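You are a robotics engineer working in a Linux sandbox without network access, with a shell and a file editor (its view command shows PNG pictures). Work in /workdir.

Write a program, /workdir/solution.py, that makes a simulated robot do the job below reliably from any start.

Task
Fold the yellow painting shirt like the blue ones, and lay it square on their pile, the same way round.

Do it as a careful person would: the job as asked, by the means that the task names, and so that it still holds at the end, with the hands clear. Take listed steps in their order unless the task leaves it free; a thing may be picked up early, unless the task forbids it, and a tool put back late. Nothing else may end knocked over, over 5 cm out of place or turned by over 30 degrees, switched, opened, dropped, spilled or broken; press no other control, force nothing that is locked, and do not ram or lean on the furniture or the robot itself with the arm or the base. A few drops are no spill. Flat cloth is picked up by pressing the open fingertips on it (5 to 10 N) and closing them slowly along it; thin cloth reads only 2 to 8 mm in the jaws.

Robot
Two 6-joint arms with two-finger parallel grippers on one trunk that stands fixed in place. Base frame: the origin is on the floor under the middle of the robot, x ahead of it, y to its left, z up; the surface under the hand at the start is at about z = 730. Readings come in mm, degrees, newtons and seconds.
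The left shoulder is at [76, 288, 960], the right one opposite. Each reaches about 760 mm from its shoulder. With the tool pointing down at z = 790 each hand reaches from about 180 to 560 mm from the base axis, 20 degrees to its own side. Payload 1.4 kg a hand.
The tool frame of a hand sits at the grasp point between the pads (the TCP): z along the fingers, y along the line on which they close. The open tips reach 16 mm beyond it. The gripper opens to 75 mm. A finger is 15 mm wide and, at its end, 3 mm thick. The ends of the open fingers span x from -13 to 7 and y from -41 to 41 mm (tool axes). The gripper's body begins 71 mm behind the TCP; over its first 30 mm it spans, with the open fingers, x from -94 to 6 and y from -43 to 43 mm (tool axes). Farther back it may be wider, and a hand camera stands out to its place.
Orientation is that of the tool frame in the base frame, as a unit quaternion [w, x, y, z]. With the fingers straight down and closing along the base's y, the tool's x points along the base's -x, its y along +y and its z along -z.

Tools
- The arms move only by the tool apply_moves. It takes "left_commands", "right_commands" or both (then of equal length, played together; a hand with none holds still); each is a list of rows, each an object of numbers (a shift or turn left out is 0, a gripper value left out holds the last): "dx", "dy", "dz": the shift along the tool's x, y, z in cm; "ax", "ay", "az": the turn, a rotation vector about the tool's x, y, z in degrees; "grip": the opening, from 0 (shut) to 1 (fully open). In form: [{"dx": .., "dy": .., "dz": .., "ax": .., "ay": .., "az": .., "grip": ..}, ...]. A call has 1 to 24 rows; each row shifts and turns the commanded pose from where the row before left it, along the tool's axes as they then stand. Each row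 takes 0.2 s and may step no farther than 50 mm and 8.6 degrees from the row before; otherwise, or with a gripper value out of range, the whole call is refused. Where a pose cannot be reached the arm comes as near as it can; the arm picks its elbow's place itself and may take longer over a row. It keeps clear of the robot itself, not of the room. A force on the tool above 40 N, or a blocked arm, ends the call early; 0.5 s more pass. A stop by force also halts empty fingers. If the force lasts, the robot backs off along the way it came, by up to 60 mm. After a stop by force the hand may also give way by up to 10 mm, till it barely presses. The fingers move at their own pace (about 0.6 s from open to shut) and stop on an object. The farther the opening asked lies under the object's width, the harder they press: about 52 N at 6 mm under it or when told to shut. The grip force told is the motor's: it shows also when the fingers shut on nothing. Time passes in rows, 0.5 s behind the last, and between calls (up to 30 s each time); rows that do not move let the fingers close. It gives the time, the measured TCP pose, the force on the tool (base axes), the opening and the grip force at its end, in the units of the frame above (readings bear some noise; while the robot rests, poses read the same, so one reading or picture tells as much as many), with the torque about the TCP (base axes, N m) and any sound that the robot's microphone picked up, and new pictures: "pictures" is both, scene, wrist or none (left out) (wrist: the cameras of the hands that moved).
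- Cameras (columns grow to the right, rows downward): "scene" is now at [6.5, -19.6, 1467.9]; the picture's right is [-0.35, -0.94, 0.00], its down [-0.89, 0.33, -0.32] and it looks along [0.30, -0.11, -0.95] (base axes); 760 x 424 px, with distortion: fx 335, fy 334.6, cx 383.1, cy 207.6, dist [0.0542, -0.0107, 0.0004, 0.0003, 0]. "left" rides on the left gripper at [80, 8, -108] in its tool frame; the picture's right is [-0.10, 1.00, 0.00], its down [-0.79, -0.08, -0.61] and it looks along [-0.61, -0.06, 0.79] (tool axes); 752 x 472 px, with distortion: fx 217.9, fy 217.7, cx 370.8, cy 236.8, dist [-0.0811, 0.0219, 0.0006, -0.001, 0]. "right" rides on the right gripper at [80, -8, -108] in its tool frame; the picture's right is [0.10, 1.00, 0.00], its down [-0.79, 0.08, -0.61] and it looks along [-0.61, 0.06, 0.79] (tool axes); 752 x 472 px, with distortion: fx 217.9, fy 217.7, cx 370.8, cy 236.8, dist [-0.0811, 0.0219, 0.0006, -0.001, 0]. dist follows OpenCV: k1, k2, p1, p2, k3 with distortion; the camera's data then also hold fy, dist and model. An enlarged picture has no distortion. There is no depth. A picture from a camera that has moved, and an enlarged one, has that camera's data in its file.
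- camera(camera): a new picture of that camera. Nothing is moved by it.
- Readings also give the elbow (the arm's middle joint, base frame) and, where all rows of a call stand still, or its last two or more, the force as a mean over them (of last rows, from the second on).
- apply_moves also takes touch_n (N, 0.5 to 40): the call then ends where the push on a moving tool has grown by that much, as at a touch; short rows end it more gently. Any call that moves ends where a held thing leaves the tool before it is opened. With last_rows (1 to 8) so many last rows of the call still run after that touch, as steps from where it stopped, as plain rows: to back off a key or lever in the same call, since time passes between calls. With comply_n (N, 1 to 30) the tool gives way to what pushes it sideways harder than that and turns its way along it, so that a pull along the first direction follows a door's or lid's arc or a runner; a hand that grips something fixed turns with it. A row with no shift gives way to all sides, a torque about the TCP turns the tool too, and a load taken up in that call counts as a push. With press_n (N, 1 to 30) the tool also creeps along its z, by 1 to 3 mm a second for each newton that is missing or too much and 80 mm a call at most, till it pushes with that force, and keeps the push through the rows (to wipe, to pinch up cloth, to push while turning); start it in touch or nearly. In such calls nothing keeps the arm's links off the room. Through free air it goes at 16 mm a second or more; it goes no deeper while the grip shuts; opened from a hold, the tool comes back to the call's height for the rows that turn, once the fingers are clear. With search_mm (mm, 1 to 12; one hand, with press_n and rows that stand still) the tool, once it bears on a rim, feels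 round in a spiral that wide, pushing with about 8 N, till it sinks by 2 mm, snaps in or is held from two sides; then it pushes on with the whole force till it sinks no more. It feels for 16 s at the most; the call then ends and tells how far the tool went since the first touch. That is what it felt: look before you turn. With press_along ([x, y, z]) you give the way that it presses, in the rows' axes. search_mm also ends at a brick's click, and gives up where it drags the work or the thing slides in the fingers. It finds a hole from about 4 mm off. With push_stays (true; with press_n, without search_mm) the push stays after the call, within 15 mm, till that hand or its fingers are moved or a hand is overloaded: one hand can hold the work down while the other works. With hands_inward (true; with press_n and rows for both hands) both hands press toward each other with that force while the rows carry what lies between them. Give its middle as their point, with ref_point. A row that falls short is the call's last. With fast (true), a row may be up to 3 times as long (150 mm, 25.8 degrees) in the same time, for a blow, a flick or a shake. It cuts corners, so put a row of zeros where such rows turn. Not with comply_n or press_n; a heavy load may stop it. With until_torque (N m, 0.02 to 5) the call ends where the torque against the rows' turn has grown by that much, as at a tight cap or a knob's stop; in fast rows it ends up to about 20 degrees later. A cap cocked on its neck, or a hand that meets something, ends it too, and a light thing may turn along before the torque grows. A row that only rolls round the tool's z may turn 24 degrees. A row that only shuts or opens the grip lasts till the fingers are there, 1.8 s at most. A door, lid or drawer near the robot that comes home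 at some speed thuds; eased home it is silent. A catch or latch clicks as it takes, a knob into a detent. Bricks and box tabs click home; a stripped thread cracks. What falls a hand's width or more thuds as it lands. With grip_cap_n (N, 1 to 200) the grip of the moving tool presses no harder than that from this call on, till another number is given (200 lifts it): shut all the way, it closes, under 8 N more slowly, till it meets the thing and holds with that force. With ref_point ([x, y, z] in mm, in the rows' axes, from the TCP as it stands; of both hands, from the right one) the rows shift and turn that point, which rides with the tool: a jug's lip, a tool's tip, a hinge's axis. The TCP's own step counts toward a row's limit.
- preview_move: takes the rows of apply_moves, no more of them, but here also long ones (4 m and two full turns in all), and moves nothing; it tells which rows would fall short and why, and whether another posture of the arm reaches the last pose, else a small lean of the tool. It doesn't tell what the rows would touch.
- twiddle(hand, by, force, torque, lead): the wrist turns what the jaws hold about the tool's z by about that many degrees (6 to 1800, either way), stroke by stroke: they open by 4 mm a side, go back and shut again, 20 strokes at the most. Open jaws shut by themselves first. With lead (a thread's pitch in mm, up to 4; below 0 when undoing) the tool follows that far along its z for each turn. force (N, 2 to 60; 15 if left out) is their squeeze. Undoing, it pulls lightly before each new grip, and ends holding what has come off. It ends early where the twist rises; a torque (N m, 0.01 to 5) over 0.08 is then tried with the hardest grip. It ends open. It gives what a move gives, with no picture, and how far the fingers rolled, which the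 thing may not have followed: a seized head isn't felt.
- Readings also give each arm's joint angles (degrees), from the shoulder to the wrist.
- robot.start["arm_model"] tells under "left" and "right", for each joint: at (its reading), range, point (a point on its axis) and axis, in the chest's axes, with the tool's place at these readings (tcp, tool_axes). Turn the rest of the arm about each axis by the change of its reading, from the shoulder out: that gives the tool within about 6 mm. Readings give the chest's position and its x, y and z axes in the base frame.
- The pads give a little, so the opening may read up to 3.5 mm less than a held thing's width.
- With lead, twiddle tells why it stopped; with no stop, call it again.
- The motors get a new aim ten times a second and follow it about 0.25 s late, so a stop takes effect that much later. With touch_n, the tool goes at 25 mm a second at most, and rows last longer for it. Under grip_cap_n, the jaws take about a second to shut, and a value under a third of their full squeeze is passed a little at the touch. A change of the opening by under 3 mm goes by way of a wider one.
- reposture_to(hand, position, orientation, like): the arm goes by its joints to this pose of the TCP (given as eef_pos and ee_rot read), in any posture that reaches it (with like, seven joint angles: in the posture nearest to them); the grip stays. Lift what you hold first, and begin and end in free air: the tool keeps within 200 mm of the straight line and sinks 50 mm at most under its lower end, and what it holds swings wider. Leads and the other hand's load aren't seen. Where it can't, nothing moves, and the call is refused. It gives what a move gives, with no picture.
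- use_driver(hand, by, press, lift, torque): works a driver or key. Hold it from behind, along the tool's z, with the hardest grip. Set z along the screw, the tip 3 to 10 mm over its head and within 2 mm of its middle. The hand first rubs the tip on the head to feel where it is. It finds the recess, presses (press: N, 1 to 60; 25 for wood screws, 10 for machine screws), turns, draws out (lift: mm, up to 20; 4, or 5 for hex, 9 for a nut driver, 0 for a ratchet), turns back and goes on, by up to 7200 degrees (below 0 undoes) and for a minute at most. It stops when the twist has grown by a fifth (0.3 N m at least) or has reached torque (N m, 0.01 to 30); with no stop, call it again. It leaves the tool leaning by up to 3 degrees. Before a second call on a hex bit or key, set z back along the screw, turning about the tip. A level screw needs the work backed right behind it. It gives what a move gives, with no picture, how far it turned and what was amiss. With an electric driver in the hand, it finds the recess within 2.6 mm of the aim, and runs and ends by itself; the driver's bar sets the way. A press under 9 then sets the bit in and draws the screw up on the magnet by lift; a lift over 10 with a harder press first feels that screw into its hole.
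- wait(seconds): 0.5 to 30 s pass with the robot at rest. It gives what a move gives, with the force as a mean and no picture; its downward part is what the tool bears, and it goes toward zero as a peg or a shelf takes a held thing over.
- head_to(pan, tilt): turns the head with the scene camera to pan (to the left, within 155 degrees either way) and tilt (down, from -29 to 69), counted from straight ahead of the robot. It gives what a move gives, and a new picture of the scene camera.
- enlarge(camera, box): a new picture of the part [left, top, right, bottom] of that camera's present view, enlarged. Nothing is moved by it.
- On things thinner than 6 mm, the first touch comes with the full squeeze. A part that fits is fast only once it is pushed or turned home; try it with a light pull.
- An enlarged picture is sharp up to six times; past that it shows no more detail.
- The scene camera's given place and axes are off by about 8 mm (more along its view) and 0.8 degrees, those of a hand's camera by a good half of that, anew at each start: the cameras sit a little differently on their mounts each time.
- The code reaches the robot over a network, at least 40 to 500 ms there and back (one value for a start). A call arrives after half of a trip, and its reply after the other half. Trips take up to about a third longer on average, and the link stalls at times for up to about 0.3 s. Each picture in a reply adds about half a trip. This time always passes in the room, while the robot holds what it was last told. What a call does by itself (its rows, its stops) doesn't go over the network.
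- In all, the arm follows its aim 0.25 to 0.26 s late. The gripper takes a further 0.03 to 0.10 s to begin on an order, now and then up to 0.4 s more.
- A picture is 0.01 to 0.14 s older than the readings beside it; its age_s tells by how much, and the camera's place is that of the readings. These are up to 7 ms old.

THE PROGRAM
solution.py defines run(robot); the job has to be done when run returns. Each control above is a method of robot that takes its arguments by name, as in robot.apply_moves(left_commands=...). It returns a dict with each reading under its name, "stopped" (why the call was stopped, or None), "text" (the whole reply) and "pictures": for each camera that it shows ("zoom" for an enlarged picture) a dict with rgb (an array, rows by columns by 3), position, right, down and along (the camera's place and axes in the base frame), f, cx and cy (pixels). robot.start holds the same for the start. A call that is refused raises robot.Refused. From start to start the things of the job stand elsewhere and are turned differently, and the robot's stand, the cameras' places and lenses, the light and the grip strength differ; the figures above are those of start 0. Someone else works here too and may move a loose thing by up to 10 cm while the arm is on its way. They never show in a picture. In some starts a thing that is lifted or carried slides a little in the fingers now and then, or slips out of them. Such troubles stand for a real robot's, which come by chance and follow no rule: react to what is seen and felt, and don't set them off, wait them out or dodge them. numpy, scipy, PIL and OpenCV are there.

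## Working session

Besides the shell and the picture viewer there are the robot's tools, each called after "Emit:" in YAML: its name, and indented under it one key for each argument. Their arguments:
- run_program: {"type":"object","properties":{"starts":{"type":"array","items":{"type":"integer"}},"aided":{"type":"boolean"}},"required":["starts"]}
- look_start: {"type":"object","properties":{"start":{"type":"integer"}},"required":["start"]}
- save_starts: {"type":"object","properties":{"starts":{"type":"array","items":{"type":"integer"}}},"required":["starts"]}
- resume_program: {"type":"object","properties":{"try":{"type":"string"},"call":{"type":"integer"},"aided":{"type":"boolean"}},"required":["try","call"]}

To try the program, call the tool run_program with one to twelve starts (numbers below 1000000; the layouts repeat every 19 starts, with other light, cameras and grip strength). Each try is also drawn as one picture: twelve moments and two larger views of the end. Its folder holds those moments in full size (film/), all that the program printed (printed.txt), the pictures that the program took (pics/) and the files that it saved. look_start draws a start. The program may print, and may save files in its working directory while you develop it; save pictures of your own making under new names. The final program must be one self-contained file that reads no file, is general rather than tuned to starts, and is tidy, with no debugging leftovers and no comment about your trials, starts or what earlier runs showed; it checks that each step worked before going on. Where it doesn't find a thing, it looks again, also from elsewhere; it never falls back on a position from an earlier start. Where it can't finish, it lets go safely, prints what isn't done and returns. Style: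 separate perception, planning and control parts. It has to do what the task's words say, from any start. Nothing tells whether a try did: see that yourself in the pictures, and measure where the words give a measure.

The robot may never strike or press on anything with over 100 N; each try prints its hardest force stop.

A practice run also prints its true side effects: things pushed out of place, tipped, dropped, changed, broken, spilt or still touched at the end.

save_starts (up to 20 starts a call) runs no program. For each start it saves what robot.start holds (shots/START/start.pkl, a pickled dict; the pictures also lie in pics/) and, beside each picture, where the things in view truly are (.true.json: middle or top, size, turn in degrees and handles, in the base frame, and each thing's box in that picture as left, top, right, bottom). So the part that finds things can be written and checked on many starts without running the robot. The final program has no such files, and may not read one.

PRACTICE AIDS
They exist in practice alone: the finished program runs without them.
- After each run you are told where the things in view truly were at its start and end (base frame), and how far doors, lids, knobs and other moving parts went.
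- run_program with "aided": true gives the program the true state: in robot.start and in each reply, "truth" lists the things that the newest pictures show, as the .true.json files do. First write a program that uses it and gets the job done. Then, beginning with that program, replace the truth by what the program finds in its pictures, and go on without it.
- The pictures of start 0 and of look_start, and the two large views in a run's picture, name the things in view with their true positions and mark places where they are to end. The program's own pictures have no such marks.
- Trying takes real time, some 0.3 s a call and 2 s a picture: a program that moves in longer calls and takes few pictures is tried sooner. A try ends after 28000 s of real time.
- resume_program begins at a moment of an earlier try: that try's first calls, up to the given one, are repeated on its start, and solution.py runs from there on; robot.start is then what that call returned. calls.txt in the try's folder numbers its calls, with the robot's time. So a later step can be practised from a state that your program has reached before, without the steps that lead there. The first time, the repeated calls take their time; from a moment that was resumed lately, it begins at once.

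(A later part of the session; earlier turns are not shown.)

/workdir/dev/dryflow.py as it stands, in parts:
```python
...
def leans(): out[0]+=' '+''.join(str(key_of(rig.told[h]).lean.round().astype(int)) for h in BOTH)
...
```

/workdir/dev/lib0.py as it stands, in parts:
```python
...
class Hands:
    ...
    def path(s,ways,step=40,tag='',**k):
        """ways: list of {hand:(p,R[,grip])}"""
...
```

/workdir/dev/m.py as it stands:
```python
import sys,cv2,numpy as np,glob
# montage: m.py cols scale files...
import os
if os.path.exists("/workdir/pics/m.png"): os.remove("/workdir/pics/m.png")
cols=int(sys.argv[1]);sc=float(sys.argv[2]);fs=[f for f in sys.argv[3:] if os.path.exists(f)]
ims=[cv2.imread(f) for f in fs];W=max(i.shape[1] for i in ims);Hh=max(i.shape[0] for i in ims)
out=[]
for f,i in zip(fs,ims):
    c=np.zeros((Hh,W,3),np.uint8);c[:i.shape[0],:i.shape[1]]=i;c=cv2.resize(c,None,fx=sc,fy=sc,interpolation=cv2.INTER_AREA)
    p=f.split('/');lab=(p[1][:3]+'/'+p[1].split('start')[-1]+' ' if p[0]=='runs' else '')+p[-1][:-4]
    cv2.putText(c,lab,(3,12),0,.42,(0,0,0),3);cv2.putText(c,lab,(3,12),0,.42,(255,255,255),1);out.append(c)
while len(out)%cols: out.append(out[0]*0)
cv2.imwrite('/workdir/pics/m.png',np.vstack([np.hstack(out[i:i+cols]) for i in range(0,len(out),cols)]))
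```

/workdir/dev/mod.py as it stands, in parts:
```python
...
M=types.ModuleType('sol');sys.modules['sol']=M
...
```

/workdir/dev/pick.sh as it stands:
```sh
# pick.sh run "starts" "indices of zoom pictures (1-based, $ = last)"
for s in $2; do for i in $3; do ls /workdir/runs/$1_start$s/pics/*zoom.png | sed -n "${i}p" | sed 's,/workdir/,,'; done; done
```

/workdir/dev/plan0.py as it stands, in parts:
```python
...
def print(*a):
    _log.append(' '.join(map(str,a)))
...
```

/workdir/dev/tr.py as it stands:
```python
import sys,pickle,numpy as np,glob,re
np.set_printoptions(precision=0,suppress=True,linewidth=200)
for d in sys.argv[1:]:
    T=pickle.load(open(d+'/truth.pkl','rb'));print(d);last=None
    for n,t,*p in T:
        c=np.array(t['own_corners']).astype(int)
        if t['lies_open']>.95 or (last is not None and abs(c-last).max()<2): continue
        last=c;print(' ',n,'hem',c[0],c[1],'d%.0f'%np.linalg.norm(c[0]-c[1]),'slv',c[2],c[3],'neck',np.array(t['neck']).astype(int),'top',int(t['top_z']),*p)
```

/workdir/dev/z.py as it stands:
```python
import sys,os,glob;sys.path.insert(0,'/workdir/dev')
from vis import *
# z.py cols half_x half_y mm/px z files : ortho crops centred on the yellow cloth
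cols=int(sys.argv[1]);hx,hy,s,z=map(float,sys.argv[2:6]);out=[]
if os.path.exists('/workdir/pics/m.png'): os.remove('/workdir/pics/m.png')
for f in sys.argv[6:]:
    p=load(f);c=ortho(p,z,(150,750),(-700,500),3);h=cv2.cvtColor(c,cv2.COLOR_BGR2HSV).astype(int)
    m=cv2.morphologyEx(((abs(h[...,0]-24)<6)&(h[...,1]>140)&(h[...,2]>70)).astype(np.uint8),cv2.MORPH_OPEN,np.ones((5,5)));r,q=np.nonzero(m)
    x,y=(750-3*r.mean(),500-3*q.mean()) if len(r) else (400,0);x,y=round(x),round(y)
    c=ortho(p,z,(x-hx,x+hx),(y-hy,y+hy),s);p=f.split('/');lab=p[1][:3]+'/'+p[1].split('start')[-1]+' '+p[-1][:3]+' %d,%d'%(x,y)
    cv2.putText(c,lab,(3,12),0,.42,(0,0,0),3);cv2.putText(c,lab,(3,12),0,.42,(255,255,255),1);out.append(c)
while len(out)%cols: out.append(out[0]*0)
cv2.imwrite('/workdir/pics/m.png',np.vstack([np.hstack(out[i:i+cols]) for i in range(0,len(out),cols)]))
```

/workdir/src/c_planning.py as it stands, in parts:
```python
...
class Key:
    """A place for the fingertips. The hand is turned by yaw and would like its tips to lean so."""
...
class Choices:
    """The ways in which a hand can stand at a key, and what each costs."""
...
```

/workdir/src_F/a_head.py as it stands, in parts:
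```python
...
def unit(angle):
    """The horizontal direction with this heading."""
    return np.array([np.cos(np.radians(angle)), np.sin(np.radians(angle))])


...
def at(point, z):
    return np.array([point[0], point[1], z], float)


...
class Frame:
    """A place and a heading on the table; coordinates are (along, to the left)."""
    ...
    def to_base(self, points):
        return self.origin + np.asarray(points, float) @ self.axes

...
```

Emit:
run_program:
  starts: [0,3,8,13,16,17]
  aided: true

```text
start 0: the program ran to its end; ended at 30 s after 19 calls; force stops 0; side effects: class shirt is still touched; picture: runs/016_start0/film.png
truly, at the start (base frame, mm): yellow painting shirt middle [406.0, -83.0, 732.0], its own corners (two of the hem, then the upper outer ends) [[167.0, 73.0, 732.0], [182.0, -260.0, 732.0], [532.0, -330.0, 733.0], [509.0, 174.0, 733.0]], the middle of its top edge [609.0, -74.0, 732.0], 100% lying open; folded painting shirt middle [308.0, -483.0, 761.0], turned -89.0 degrees; folded painting shirt middle [306.0, -480.0, 740.0], turned -91.0 degrees
truly, at the end (base frame, mm): yellow painting shirt middle [379.0, -82.0, 772.0], its own corners (two of the hem, then the upper outer ends) [[158.0, 27.0, 732.0], [177.0, -109.0, 763.0], [461.0, -239.0, 731.0], [512.0, 107.0, 732.0]], the middle of its top edge [562.0, -150.0, 747.0], 60% lying open; folded painting shirt middle [308.0, -483.0, 761.0], turned -89.0 degrees; folded painting shirt middle [306.0, -480.0, 740.0], turned -91.0 degrees
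(plan_route(self.told, self.as_read(keys), self.pile), stride, opening)
    ~~~~~~~~~~~~~~~^^^^^^^^^^^^^^^^^^^^^^^^^^^^^^^^^^^^^^^^^^^^^^^^^^^^^^^^^^^^^^^^^^^^^^^
  File "solution.py", line 809, in go_through
    raise Trouble("a place was out of reach")
<run_path>.Trouble: a place was out of reach

start 3: the program ran to its end; ended at 128 s after 64 calls; force stops 0; side effects: class shirt is still touched; picture: runs/016_start3/film.png
truly, at the start (base frame, mm): yellow painting shirt middle [490.0, 10.0, 732.0], its own corners (two of the hem, then the upper outer ends) [[261.0, 180.0, 732.0], [256.0, -153.0, 732.0], [601.0, -244.0, 733.0], [608.0, 260.0, 733.0]], the middle of its top edge [693.0, 7.0, 732.0], 100% lying open; folded painting shirt middle [358.0, -483.0, 761.0], turned -89.0 degrees; folded painting shirt middle [356.0, -480.0, 740.0], turned -91.0 degrees
truly, at the end (base frame, mm): yellow painting shirt middle [499.0, -381.0, 764.0], its own corners (two of the hem, then the upper outer ends) [[579.0, -329.0, 757.0], [607.0, -349.0, 738.0], [469.0, -333.0, 738.0], [477.0, -353.0, 741.0]], the middle of its top edge [479.0, -346.0, 760.0], 20% lying open; folded painting shirt middle [358.0, -483.0, 761.0], turned -89.0 degrees; folded painting shirt middle [356.0, -480.0, 740.0], turned -91.0 degrees
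(plan_route(self.told, self.as_read(keys), self.pile), stride, opening)
    ~~~~~~~~~~~~~~~^^^^^^^^^^^^^^^^^^^^^^^^^^^^^^^^^^^^^^^^^^^^^^^^^^^^^^^^^^^^^^^^^^^^^^^
  File "solution.py", line 809, in go_through
    raise Trouble("a place was out of reach")
<run_path>.Trouble: a place was out of reach

start 8: the program ran to its end; ended at 125 s after 57 calls; force stops 0; side effects: none; picture: runs/016_start8/film.png
truly, at the start (base frame, mm): yellow painting shirt middle [461.0, 57.0, 732.0], its own corners (two of the hem, then the upper outer ends) [[225.0, 217.0, 732.0], [235.0, -116.0, 732.0], [583.0, -192.0, 733.0], [568.0, 312.0, 733.0]], the middle of its top edge [664.0, 63.0, 732.0], 100% lying open; folded painting shirt middle [358.0, -383.0, 761.0], turned -89.0 degrees; folded painting shirt middle [356.0, -380.0, 740.0], turned -91.0 degrees
truly, at the end (base frame, mm): yellow painting shirt middle [486.0, 70.0, 746.0], its own corners (two of the hem, then the upper outer ends) [[475.0, 181.0, 744.0], [526.0, 191.0, 745.0], [432.0, 87.0, 741.0], [438.0, 55.0, 742.0]], the middle of its top edge [448.0, 158.0, 763.0], 23% lying open; folded painting shirt middle [356.0, -380.0, 740.0], turned -91.0 degrees; folded painting shirt middle [358.0, -383.0, 761.0], turned -89.0 degrees
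truly, parts that move: door lever turns from 0 (shut) to 40 (open) degrees: -0 at the start, -0 to -0 on the way, -0 at the end
aim.axes)] for hand, aim in aims.items()}, 25)
    ~~~~~~~~~~~~~~~^^^^^^^^^^^^^^^^^^^^^^^^^^^^^^^^^^^^^^^^^^^^^^^^^^^^^^^^^^^^^^^^^^^^^^^^^^^^^^^^^^^^^^^^^^^^^^^^
  File "solution.py", line 809, in go_through
    raise Trouble("a place was out of reach")
<run_path>.Trouble: a place was out of reach

start 13: the program ran to its end; ended at 138 s after 57 calls; force stops 0; side effects: none; picture: runs/016_start13/film.png
truly, at the start (base frame, mm): yellow painting shirt middle [414.0, 172.0, 732.0], its own corners (two of the hem, then the upper outer ends) [[190.0, 347.0, 732.0], [176.0, 15.0, 732.0], [519.0, -85.0, 733.0], [539.0, 419.0, 733.0]], the middle of its top edge [617.0, 163.0, 732.0], 100% lying open; folded painting shirt middle [308.0, -333.0, 761.0], turned -89.0 degrees; folded painting shirt middle [306.0, -330.0, 740.0], turned -91.0 degrees
truly, at the end (base frame, mm): yellow painting shirt middle [481.0, 60.0, 745.0], its own corners (two of the hem, then the upper outer ends) [[457.0, 169.0, 745.0], [523.0, 190.0, 744.0], [432.0, 73.0, 749.0], [397.0, 10.0, 740.0]], the middle of its top edge [456.0, 144.0, 755.0], 25% lying open; folded painting shirt middle [306.0, -330.0, 740.0], turned -91.0 degrees; folded painting shirt middle [308.0, -333.0, 761.0], turned -89.0 degrees
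aim.axes)] for hand, aim in aims.items()}, 25)
    ~~~~~~~~~~~~~~~^^^^^^^^^^^^^^^^^^^^^^^^^^^^^^^^^^^^^^^^^^^^^^^^^^^^^^^^^^^^^^^^^^^^^^^^^^^^^^^^^^^^^^^^^^^^^^^^
  File "solution.py", line 809, in go_through
    raise Trouble("a place was out of reach")
<run_path>.Trouble: a place was out of reach

start 16: the program ran to its end; ended at 169 s after 68 calls; force stops 0; side effects: none; picture: runs/016_start16/film.png
truly, at the start (base frame, mm): yellow painting shirt middle [502.0, 52.0, 732.0], its own corners (two of the hem, then the upper outer ends) [[302.0, 255.0, 732.0], [246.0, -73.0, 732.0], [572.0, -216.0, 732.0], [658.0, 281.0, 733.0]], the middle of its top edge [702.0, 17.0, 732.0], 100% lying open; folded painting shirt middle [408.0, -383.0, 761.0], turned -89.0 degrees; folded painting shirt middle [406.0, -380.0, 740.0], turned -91.0 degrees; door lever middle [89.0, 601.0, 1021.0], turned to -0.0 degrees (shut 0.0, open 40.0)
truly, at the end (base frame, mm): yellow painting shirt middle [380.0, -396.0, 786.0], its own corners (two of the hem, then the upper outer ends) [[489.0, -435.0, 789.0], [485.0, -438.0, 781.0], [396.0, -352.0, 785.0], [390.0, -366.0, 781.0]], the middle of its top edge [478.0, -362.0, 788.0], 23% lying open; folded painting shirt middle [408.0, -383.0, 761.0], turned -89.0 degrees; folded painting shirt middle [406.0, -380.0, 740.0], turned -91.0 degrees
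truly, parts that move: door lever turns from 0 (shut) to 40 (open) degrees: -0 at the start, -0 to -0 on the way, -0 at the end

start 17: the program ran to its end; ended at 144 s after 68 calls; force stops 0; side effects: none; picture: runs/016_start17/film.png
truly, at the start (base frame, mm): yellow painting shirt middle [460.0, 156.0, 732.0], its own corners (two of the hem, then the upper outer ends) [[240.0, 336.0, 732.0], [219.0, 4.0, 732.0], [559.0, -103.0, 733.0], [590.0, 400.0, 733.0]], the middle of its top edge [663.0, 143.0, 732.0], 100% lying open; folded painting shirt middle [358.0, -333.0, 761.0], turned -89.0 degrees; folded painting shirt middle [356.0, -330.0, 740.0], turned -91.0 degrees
truly, at the end (base frame, mm): yellow painting shirt middle [318.0, -343.0, 784.0], its own corners (two of the hem, then the upper outer ends) [[439.0, -345.0, 784.0], [435.0, -416.0, 790.0], [326.0, -273.0, 780.0], [271.0, -252.0, 774.0]], the middle of its top edge [403.0, -323.0, 786.0], 25% lying open; folded painting shirt middle [358.0, -333.0, 761.0], turned -89.0 degrees; folded painting shirt middle [356.0, -330.0, 740.0], turned -91.0 degrees
```

```bash
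cd /workdir; for s in 0 3 8 13; do echo == $s; grep -B1 "  >" runs/016_start$s/log.txt | cut -c1-220; done; python3 dev/z.py 5 230 300 1.6 735 $(for i in 4 6 8; do sh dev/pick.sh 016 "3 8 13 16 17" $i; done)
```

```text
== 0
19 30s carry/fold_first_side | l [ 175. -112.  846.] F[ 4. -7. -2.] w3.9 | r [ 529. -185.  841.] F[ 3.  1. -0.] w3.1
      > left hand out of reach, approached as far as the arm can: row 6 (row 6: the arm would meet the robot's body; short by 4.0 mm and 1.0 degrees)
== 3
61 120s shut/pinch | l [434. -37. 756.] F[ 2. -2.  2.] w6.5 | r [523. -38. 757.] F[2. 2. 3.] w6.2
      > left hand out of reach, approached as far as the arm can: row 1 (row 1: the arm would meet the other arm; short by 11.0 mm and 1.0 degrees)
--
64 128s carry/stack | l [ 413. -368.  810.] F[ 2. -3. -3.] w6.2 | r [ 461. -455.  832.] F[ 6. -3. -3.] w5.9
      > left hand out of reach, approached as far as the arm can: row 2 (row 2: the arm is stretched; short by 10.0 mm and 4.0 degrees)
== 8
54 122s press/pinch | l [431.  -0. 767.] F[-2.  4.  1.] w45.9 | r [515. -17. 781.] F[-2. -2.  0.] w46.0
      > right hand out of reach, approached as far as the arm can: row 4 (row 4: the arm would meet the other arm; short by 6.0 mm and 0.0 degrees)
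== 13
54 134s press/pinch | l [422.  -6. 774.] F[-1.  2.  4.] w45.8 | r [510. -21. 777.] F[4. 2. 1.] w46.1
      > left hand out of reach, approached as far as the arm can: row 4 (row 4: the arm would meet the other arm; short by 4.0 mm and 1.0 degrees)
```

View /workdir/pics/m.png

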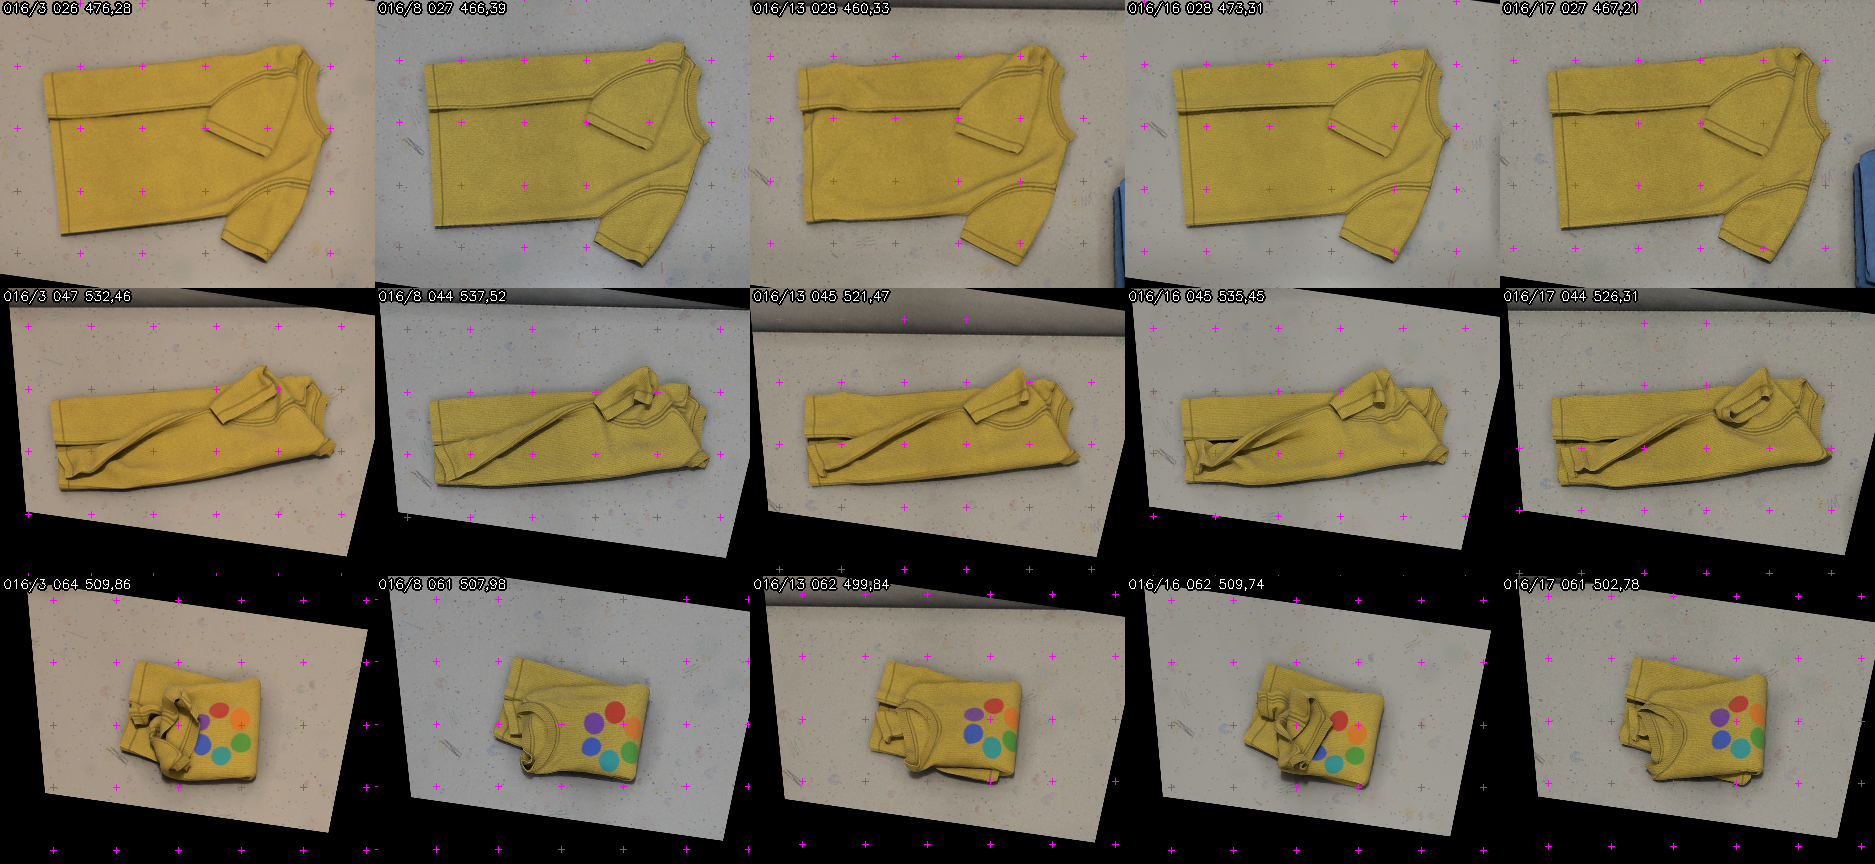

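```bash
cd /workdir && sed -n '14,80p' runs/016_start8/log.txt | cut -c1-200; python3 dev/tr.py runs/016_start8 runs/016_start17
```

```text
11 20s press/pinch | l [259. -45. 750.] F[0. 1. 7.] w38.0 | r [618. -32. 749.] F[-14.  -7.   7.] w38.0
12 21s press/pinch | l [259. -44. 750.] F[-4.  5.  8.] w38.0 | r [618. -31. 748.] F[-13.  -6.   8.] w38.0
13 23s shut/pinch | l [260. -46. 750.] F[ 3. -2.  2.] w3.6 | r [619. -29. 749.] F[8. 4. 5.] w2.5
14 24s shut/pinch | l [258. -44. 753.] F[-2.  3.  0.] w3.6 | r [613. -31. 751.] F[-4. -3.  0.] w2.5
15 30s carry/fold_first_side | l [ 186.  204. 1106.] F[-0. -2.  1.] w3.6 | r [ 224. -166. 1116.] F[-2.  2.  3.] w2.3
16 37s carry/fold_first_side | l [565. 233. 759.] F[-15.   4.   2.] w3.6 | r [ 600. -122.  767.] F[-10.  -1.   2.] w2.3
17 38s let_go/fold_first_side | l [572. 235. 755.] F[-2.  0.  0.] w27.6 | r [ 611. -120.  766.] F[-14.  -3.   1.] w28.3
18 40s let_go/fold_first_side | l [567. 237. 859.] F[ 8. -2. -0.] w27.6 | r [ 596. -126.  866.] F[14.  4.  0.] w28.3
19 46s travel/park | l [269. 361. 981.] F[4. 0. 2.] w27.6 | r [ 159. -536.  982.] F[-0.  0. -0.] w28.3
     fit_rectangle B [ 340.3 -382.6] h-0.7 211x175
_STATE= [[6.1, -0.8, -10.6], [[1.3, 3.2, -1.3], [-1.1, 8.5, 5.9]], [[3.3, 2.3, 4.1], [4.5, -9.2, -3.6]], [[-0.019, -0.033, -0.022], [-0.015, 0.026, -0.004]]]
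     fit_cut [502.4 249.6] h-86.0 s0.977 q0.80
22 52s travel/take | l [347. 213. 816.] F[1. 1. 2.] w35.6 | r [288. -90. 824.] F[-5. -5.  1.] w36.3
     locate_hand [-0.6 -1.2 -0.4] [ 0.1  0.  -0.1] q0.97
     locate_hand [-4.3  7.2  0.1] [ 0.   0.  -0.8] q0.97
25 55s press/pinch | l [350. 212. 747.] F[-2.  1. 10.] w35.6 | r [291. -96. 750.] F[-3. -1.  6.] w36.3
26 56s press/pinch | l [349. 211. 747.] F[3. 1. 6.] w35.6 | r [290. -96. 749.] F[ 1. -0.  6.] w36.3
27 58s shut/pinch | l [349. 210. 747.] F[ 0. -1.  6.] w2.9 | r [288. -93. 750.] F[ 1. -1.  4.] w4.0
28 59s shut/pinch | l [346. 210. 753.] F[ 1.  0. -2.] w2.7 | r [288. -95. 760.] F[ 1.  2. -2.] w2.3
29 64s carry/fold_second_side | l [467. 214. 765.] F[-11.   1.   2.] w2.7 | r [566. -78. 770.] F[-15.  -3.   1.] w2.2
30 66s let_go/fold_second_side | l [476. 218. 764.] F[-6.  1.  0.] w27.7 | r [574. -80. 763.] F[13.  3.  0.] w28.2
31 68s let_go/fold_second_side | l [482. 222. 863.] F[-3.  1. -2.] w27.7 | r [561. -95. 861.] F[ 1. -0. -2.] w28.2
32 74s travel/park | l [268. 360. 978.] F[4. 0. 1.] w27.7 | r [ 161. -534.  979.] F[ 1.  0. -1.] w28.2
     fit_rectangle B [ 340.2 -382.6] h-0.7 211x175
_STATE= [[6.1, -0.8, -10.6], [[1.3, 3.2, -1.3], [-1.1, 8.5, 5.9]], [[2.7, 1.1, 3.7], [0.2, -2.0, -3.5]], [[-0.019, -0.033, -0.022], [-0.015, 0.026, -0.004]]]
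     fit_rectangle Y [528.8  43.1] h-85.4 421x134
35 83s travel/take | l [ 484. -140.  810.] F[-9. 12.  1.] w39.6 | r [ 584. -153.  812.] F[-12.   1.   0.] w40.2
     locate_hand [-20.4   9.2  -0.3] [-0.   0.  -1.5] q0.94
     locate_hand [-0.1  0.5  0. ] [-0.  -0.  -1.4] q0.86
38 87s press/pinch | l [ 509. -157.  753.] F[-4.  3.  7.] w39.8 | r [ 588. -149.  745.] F[ 1. -1.  3.] w40.0
39 88s press/pinch | l [ 508. -156.  752.] F[-8.  8.  7.] w39.6 | r [ 587. -150.  744.] F[-8. -1.  6.] w40.2
40 90s shut/pinch | l [ 510. -153.  752.] F[ 1. -2.  6.] w3.1 | r [ 581. -148.  744.] F[ 1. -1.  7.] w2.9
41 91s shut/pinch | l [ 509. -153.  756.] F[ 4. -5. -1.] w2.9 | r [ 579. -149.  750.] F[ 7. -1. -3.] w2.7
42 98s carry/fold_across | l [434.  80. 772.] F[-4.  3.  4.] w2.9 | r [506.  74. 781.] F[-11.  -8.   2.] w2.3
43 100s let_go/fold_across | l [434.  86. 769.] F[ 0. -1.  0.] w27.9 | r [509.  81. 774.] F[-0. -0. -0.] w28.3
44 102s let_go/fold_across | l [397.  96. 852.] F[ 2. -0. -4.] w27.9 | r [500.  59. 868.] F[-4. -4. -4.] w28.3
45 110s travel/park | l [265. 360. 979.] F[-0. -0. -1.] w27.9 | r [ 158. -536.  979.] F[ 3. -5.  2.] w28.3
     fit_rectangle B [ 340.3 -382.6] h-0.7 211x175
_STATE= [[6.1, -0.8, -10.6], [[1.3, 3.2, -1.3], [-1.1, 8.5, 5.9]], [[-17.7, 10.3, 3.4], [0.2, -1.4, -3.5]], [[-0.019, -0.033, -0.022], [-0.015, 0.026, -0.004]]]
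     fit_rectangle B [ 340.3 -382.9] h-0.7 212x176
49 114s travel/stack | r [ 338. -380.  919.] F[-3.  1. -1.] w75.0
     locate_hand [-3.9  3.3  0.5] [-0.  -0.   0.1] q1.00
     fit_rectangle Y [499.2  80.3] h77.3 217x141
51 119s travel/take | l [437.  -6. 809.] F[-4.  3.  3.] w45.9 | r [516. -24. 823.] F[3. 1. 2.] w46.0
     locate_hand [ 8.1 -8.  -0.1] [-0.  -0.   2.2] q1.00
     locate_hand [ -1.3 -12.7  -0. ] [ 0.   0.  -2.3] q1.00
54 122s press/pinch | l [431.  -0. 767.] F[-2.  4.  1.] w45.9 | r [515. -17. 781.] F[-2. -2.  0.] w46.0
      > right hand out of reach, approached as far as the arm can: row 4 (row 4: the arm would meet the other arm; short by 6.0 mm and 0.0 degrees)
55 123s press/pinch | l [420.   9. 776.] F[ 3. -4. -2.] w45.9 | r [503. -26. 789.] F[-5. -3. -0.] w46.0
56 124s shut/pinch | l [419.  10. 775.] F[ 0. -1.  0.] w0.0 | r [504. -24. 790.] F[-0. -0. -1.] w0.0
57 125s shut/pinch | l [434.  -2. 788.] F[-1.  1.  0.] w0.0 | r [521. -12. 802.] F[ 1. -0. -0.] w0.0
Traceback (most recent call last):
  File "solution.py", line 1029, in run
    try: _run(spy)
         ~~~~^^^^^
  File "solution.py", line 976, in run
    Job(robot).run()
    ~~~~~~~~~~~~~~^^
  File "solution.py", line 968, in run
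    step(self.survey())
    ~~~~^^^^^^^^^^^^^^^
  File "solution.py", line 957, in stack
    self.take(plan.grips, shape, OPENINGS[3], 2.5)
    ~~~~~~~~~^^^^^^^^^^^^^^^^^^^^^^^^^^^^^^^^^^^^^
  File "solution.py", line 910, in take
    rig.pinch(grips, opening, thinnest)
    ~~~~~~~~~^^^^^^^^^^^^^^^^^^^^^^^^^^
runs/016_start8
  20 hem [336 242 732] [506 250 744] d171 slv [462 -98 738] [288 -88 731] neck [ 524 -169  732] top 752 [([358.0, -383.0], -89.0)]
  33 hem [456 235 744] [501 255 744] d49 slv [491 -84 750] [574 -78 756] neck [ 511 -163  732] top 778 [([358.0, -383.0], -89.0)]
  46 hem [475 181 744] [526 191 745] d52 slv [432  87 742] [438  55 742] neck [448 158 763] top 771 [([358.0, -383.0], -89.0)]
runs/016_start17
  20 hem [346 226 732] [518 240 746] d173 slv [ 463 -104  738] [ 303 -112  731] neck [ 541 -182  732] top 752 [([358.0, -333.0], -89.0)]
  33 hem [457 205 748] [515 245 746] d70 slv [495 -93 752] [587 -99 753] neck [ 531 -178  732] top 772 [([358.0, -333.0], -89.0)]
  46 hem [470 156 748] [539 178 746] d72 slv [429  51 743] [407  -9 734] neck [464 137 755] top 770 [([358.0, -333.0], -89.0)]
  59 hem [ 542 -121  747] [ 609 -143  746] d71 slv [ 452 -164  778] [ 411 -184  806] neck [ 525 -133  755] top 846 [([358.0, -333.0], -89.0)]
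  61 hem [ 523 -289  751] [ 543 -358  748] d72 slv [ 420 -251  791] [ 369 -239  810] neck [ 501 -290  774] top 851 [([358.0, -333.0], -89.0)]
  63 hem [ 439 -346  784] [ 435 -417  790] d71 slv [ 325 -275  780] [ 271 -253  778] neck [ 403 -327  787] top 831 [([358.0, -333.0], -89.0)]
  67 hem [ 439 -345  784] [ 435 -416  790] d71 slv [ 326 -273  780] [ 271 -252  774] neck [ 403 -323  786] top 815 [([358.0, -333.0], -89.0)]
```

View /workdir/runs/016_start17/film.png

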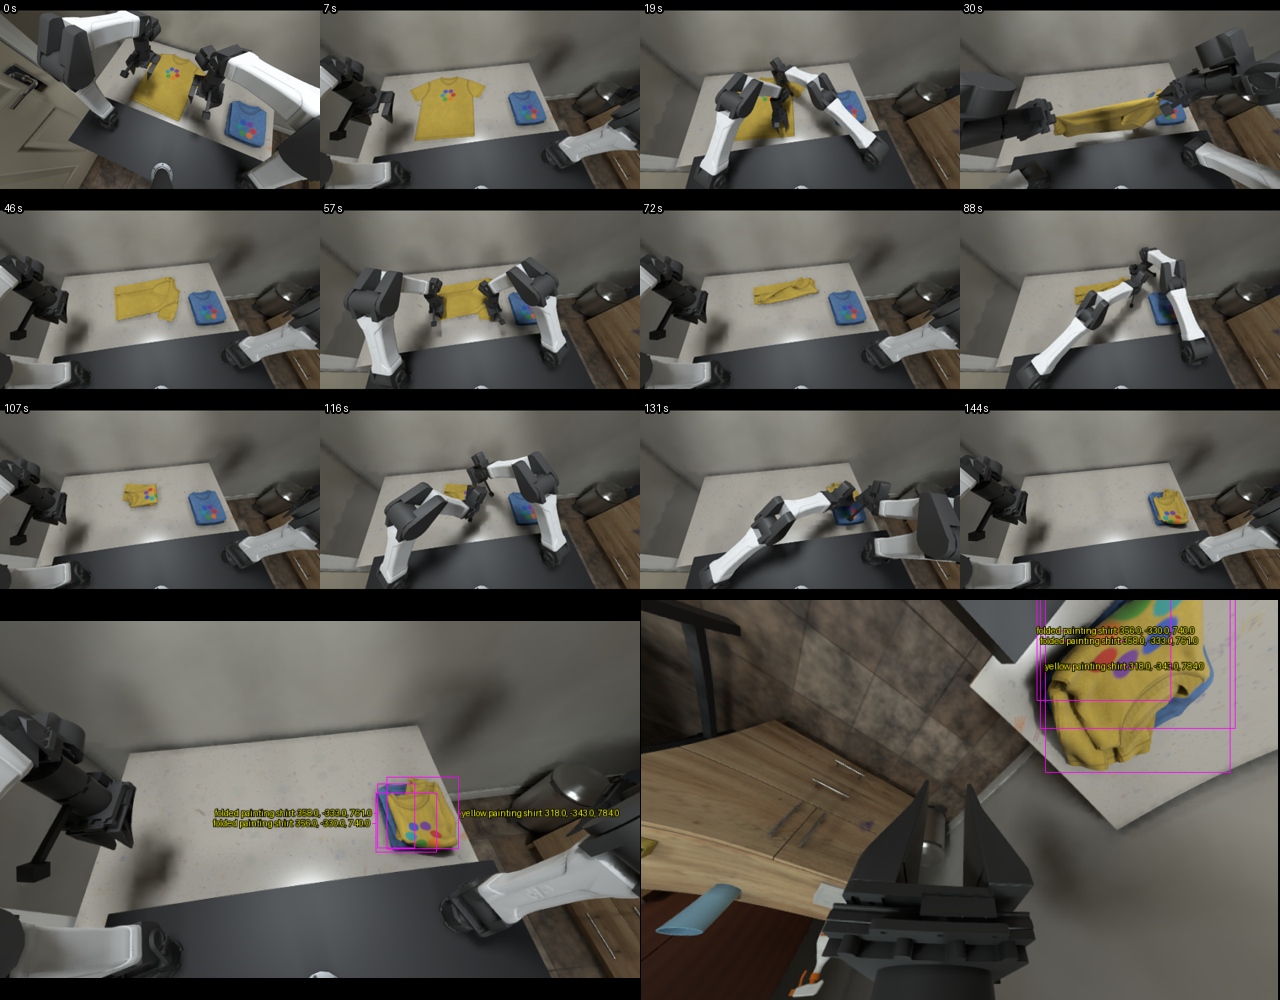

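```bash
cd /workdir && ls runs/016_start8/pics | tr '\n' ' ' | sed 's/[0-9]*_[a-z]*.json//g; s/[0-9]*_[a-z]*.true.json//g'; python3 dev/m.py 2 1 $(sh dev/pick.sh 016 "8" "4 6") runs/016_start8/pics/04[6-9]_left.png runs/016_start8/pics/04[6-9]_right.png
```

```text
 000_left.png  000_right.png  000_scene.png  001_scene.png  004_zoom.png  005_zoom.png  008_left.png  009_right.png  011_left.png  012_right.png  026_zoom.png  027_zoom.png  030_left.png  031_right.png  043_zoom.png  044_zoom.png  047_left.png  048_right.png  060_zoom.png  061_zoom.png  062_zoom.png  064_right.png  067_left.png  068_right.png 
```

View /workdir/pics/m.png

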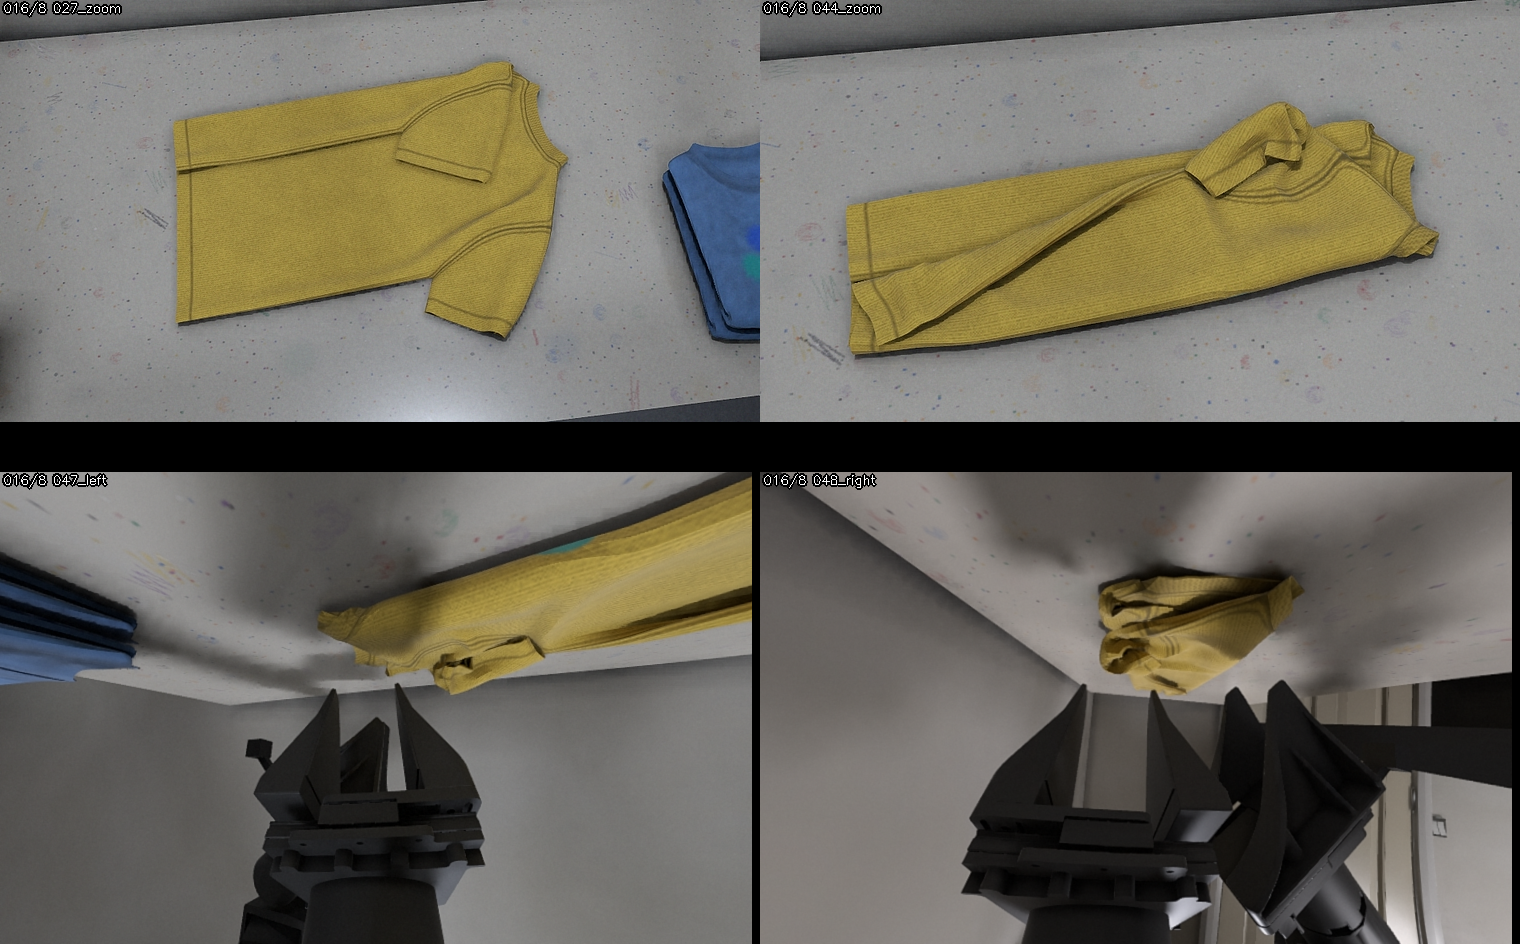

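```bash
cd /workdir && cat dev/mod.py; cat > dev/e7.py <<'EOF'
import sys;sys.path.insert(0,'dev')
from mod import M
import numpy as np
# feasible lean range along the fold motion, for places of the shirt
for fold,h in (((590,50),-84),((570,50),-84),((560,0),-100),((540,-20),-115),((560,120),-65)):
    F=M.Frame(np.array(fold,float),h);shirt=M.Frame(F.to_base((-212,-93)),h);out=M.unit(h+90)
    print(fold,h,'far x',max(shirt.to_base((0,93))[0],shirt.to_base((430,93))[0]).round())
    for hand,pts in (('left',((27,-151,0),(27,-35,22))),('right',((334,-236,0),(334,40,25)))):
        for yaw in (h+90,h,h+180):
            res=[]
            for a,c,z in pts:
                p=M.at(shirt.to_base((a,c)),732+z)
                ch=M.Choices(hand,M.Key(p,yaw,firmness=0,level=z==0),None);ok=ch.costs<150
                l=ch.leans[ok]@out
                res.append((p.round().tolist(),(round(l.min()),round(l.max())) if ok.any() else None))
            print('  ',hand,yaw,res)
EOF
python3 dev/e7.py
```

```text
import sys,types,json,pickle,glob,numpy as np
M=types.ModuleType('sol');sys.modules['sol']=M
exec(''.join(open(f'/workdir/src/{f}.py').read() for f in('a_head','b_perception','c_planning','d_control')),M.__dict__)
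np.set_printoptions(precision=0,suppress=True,linewidth=200)
def lay(st):
    T=json.load(open(f'/workdir/shots/{st}/pics/000_scene.true.json'))['things']
    return [t for t in T if 'yellow' in t['name']][0],[t for t in T if 'folded' in t['name']]
(590, 50) -84 far x 613.0
   left 6 [([328.0, 208.0, 732.0], (-36, 12)), ([443.0, 221.0, 754.0], (-20, 48))]
   left -84 [([328.0, 208.0, 732.0], (0, 0)), ([443.0, 221.0, 754.0], (-24, 56))]
   left 96 [([328.0, 208.0, 732.0], (0, 0)), ([443.0, 221.0, 754.0], (-24, 56))]
   right 6 [([276.0, -106.0, 732.0], (-36, -12)), ([550.0, -77.0, 757.0], (8, 48))]
   right -84 [([276.0, -106.0, 732.0], (0, 0)), ([550.0, -77.0, 757.0], (0, 56))]
   right 96 [([276.0, -106.0, 732.0], (0, 0)), ([550.0, -77.0, 757.0], (0, 56))]
(570, 50) -84 far x 593.0
   left 6 [([308.0, 208.0, 732.0], (-36, 0)), ([423.0, 221.0, 754.0], (-24, 48))]
   left -84 [([308.0, 208.0, 732.0], (0, 0)), ([423.0, 221.0, 754.0], (-28, 56))]
   left 96 [([308.0, 208.0, 732.0], (0, 0)), ([423.0, 221.0, 754.0], (-28, 56))]
   right 6 [([256.0, -106.0, 732.0], (-36, -20)), ([530.0, -77.0, 757.0], (4, 48))]
   right -84 [([256.0, -106.0, 732.0], (0, 0)), ([530.0, -77.0, 757.0], (-4, 56))]
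   right 96 [([256.0, -106.0, 732.0], (0, 0)), ([530.0, -77.0, 757.0], (-4, 56))]
(560, 0) -100 far x 597.0
   left -10 [([352.0, 225.0, 732.0], (-32, 28)), ([466.0, 204.0, 754.0], (-12, 48))]
   left -100 [([352.0, 225.0, 732.0], (0, 0)), ([466.0, 204.0, 754.0], (-16, 56))]
   left 80 [([352.0, 225.0, 732.0], (0, 0)), ([466.0, 204.0, 754.0], (-16, 56))]
   right -10 [([215.0, -63.0, 732.0], (-36, -36)), ([487.0, -111.0, 757.0], (-20, 48))]
   right -100 [([215.0, -63.0, 732.0], None), ([487.0, -111.0, 757.0], (-28, -4))]
   right 80 [([215.0, -63.0, 732.0], None), ([487.0, -111.0, 757.0], (-24, 56))]
(540, -20) -115 far x 630.0
   left -25 [([397.0, 251.0, 732.0], (-28, 40)), ([502.0, 202.0, 754.0], (-8, 48))]
   left -115 [([397.0, 251.0, 732.0], (0, 0)), ([502.0, 202.0, 754.0], (-16, 56))]
   left 65 [([397.0, 251.0, 732.0], (0, 0)), ([502.0, 202.0, 754.0], (-12, 56))]
   right -25 [([190.0, 8.0, 732.0], None), ([440.0, -108.0, 757.0], (-36, 48))]
   right -115 [([190.0, 8.0, 732.0], None), ([440.0, -108.0, 757.0], (-44, -44))]
   right 65 [([190.0, 8.0, 732.0], None), ([440.0, -108.0, 757.0], (-44, 56))]
(560, 120) -65 far x 652.0
   left 25 [([261.0, 185.0, 732.0], (-36, -16)), ([366.0, 234.0, 754.0], (-40, 48))]
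   left -65 [([261.0, 185.0, 732.0], (0, 0)), ([366.0, 234.0, 754.0], (-44, 56))]
   left 115 [([261.0, 185.0, 732.0], None), ([366.0, 234.0, 754.0], (-44, 12))]
   right 25 [([313.0, -130.0, 732.0], (-32, 8)), ([564.0, -13.0, 757.0], (24, 48))]
   right -65 [([313.0, -130.0, 732.0], (0, 0)), ([564.0, -13.0, 757.0], (16, 56))]
   right 115 [([313.0, -130.0, 732.0], (0, 0)), ([564.0, -13.0, 757.0], (16, 56))]
```

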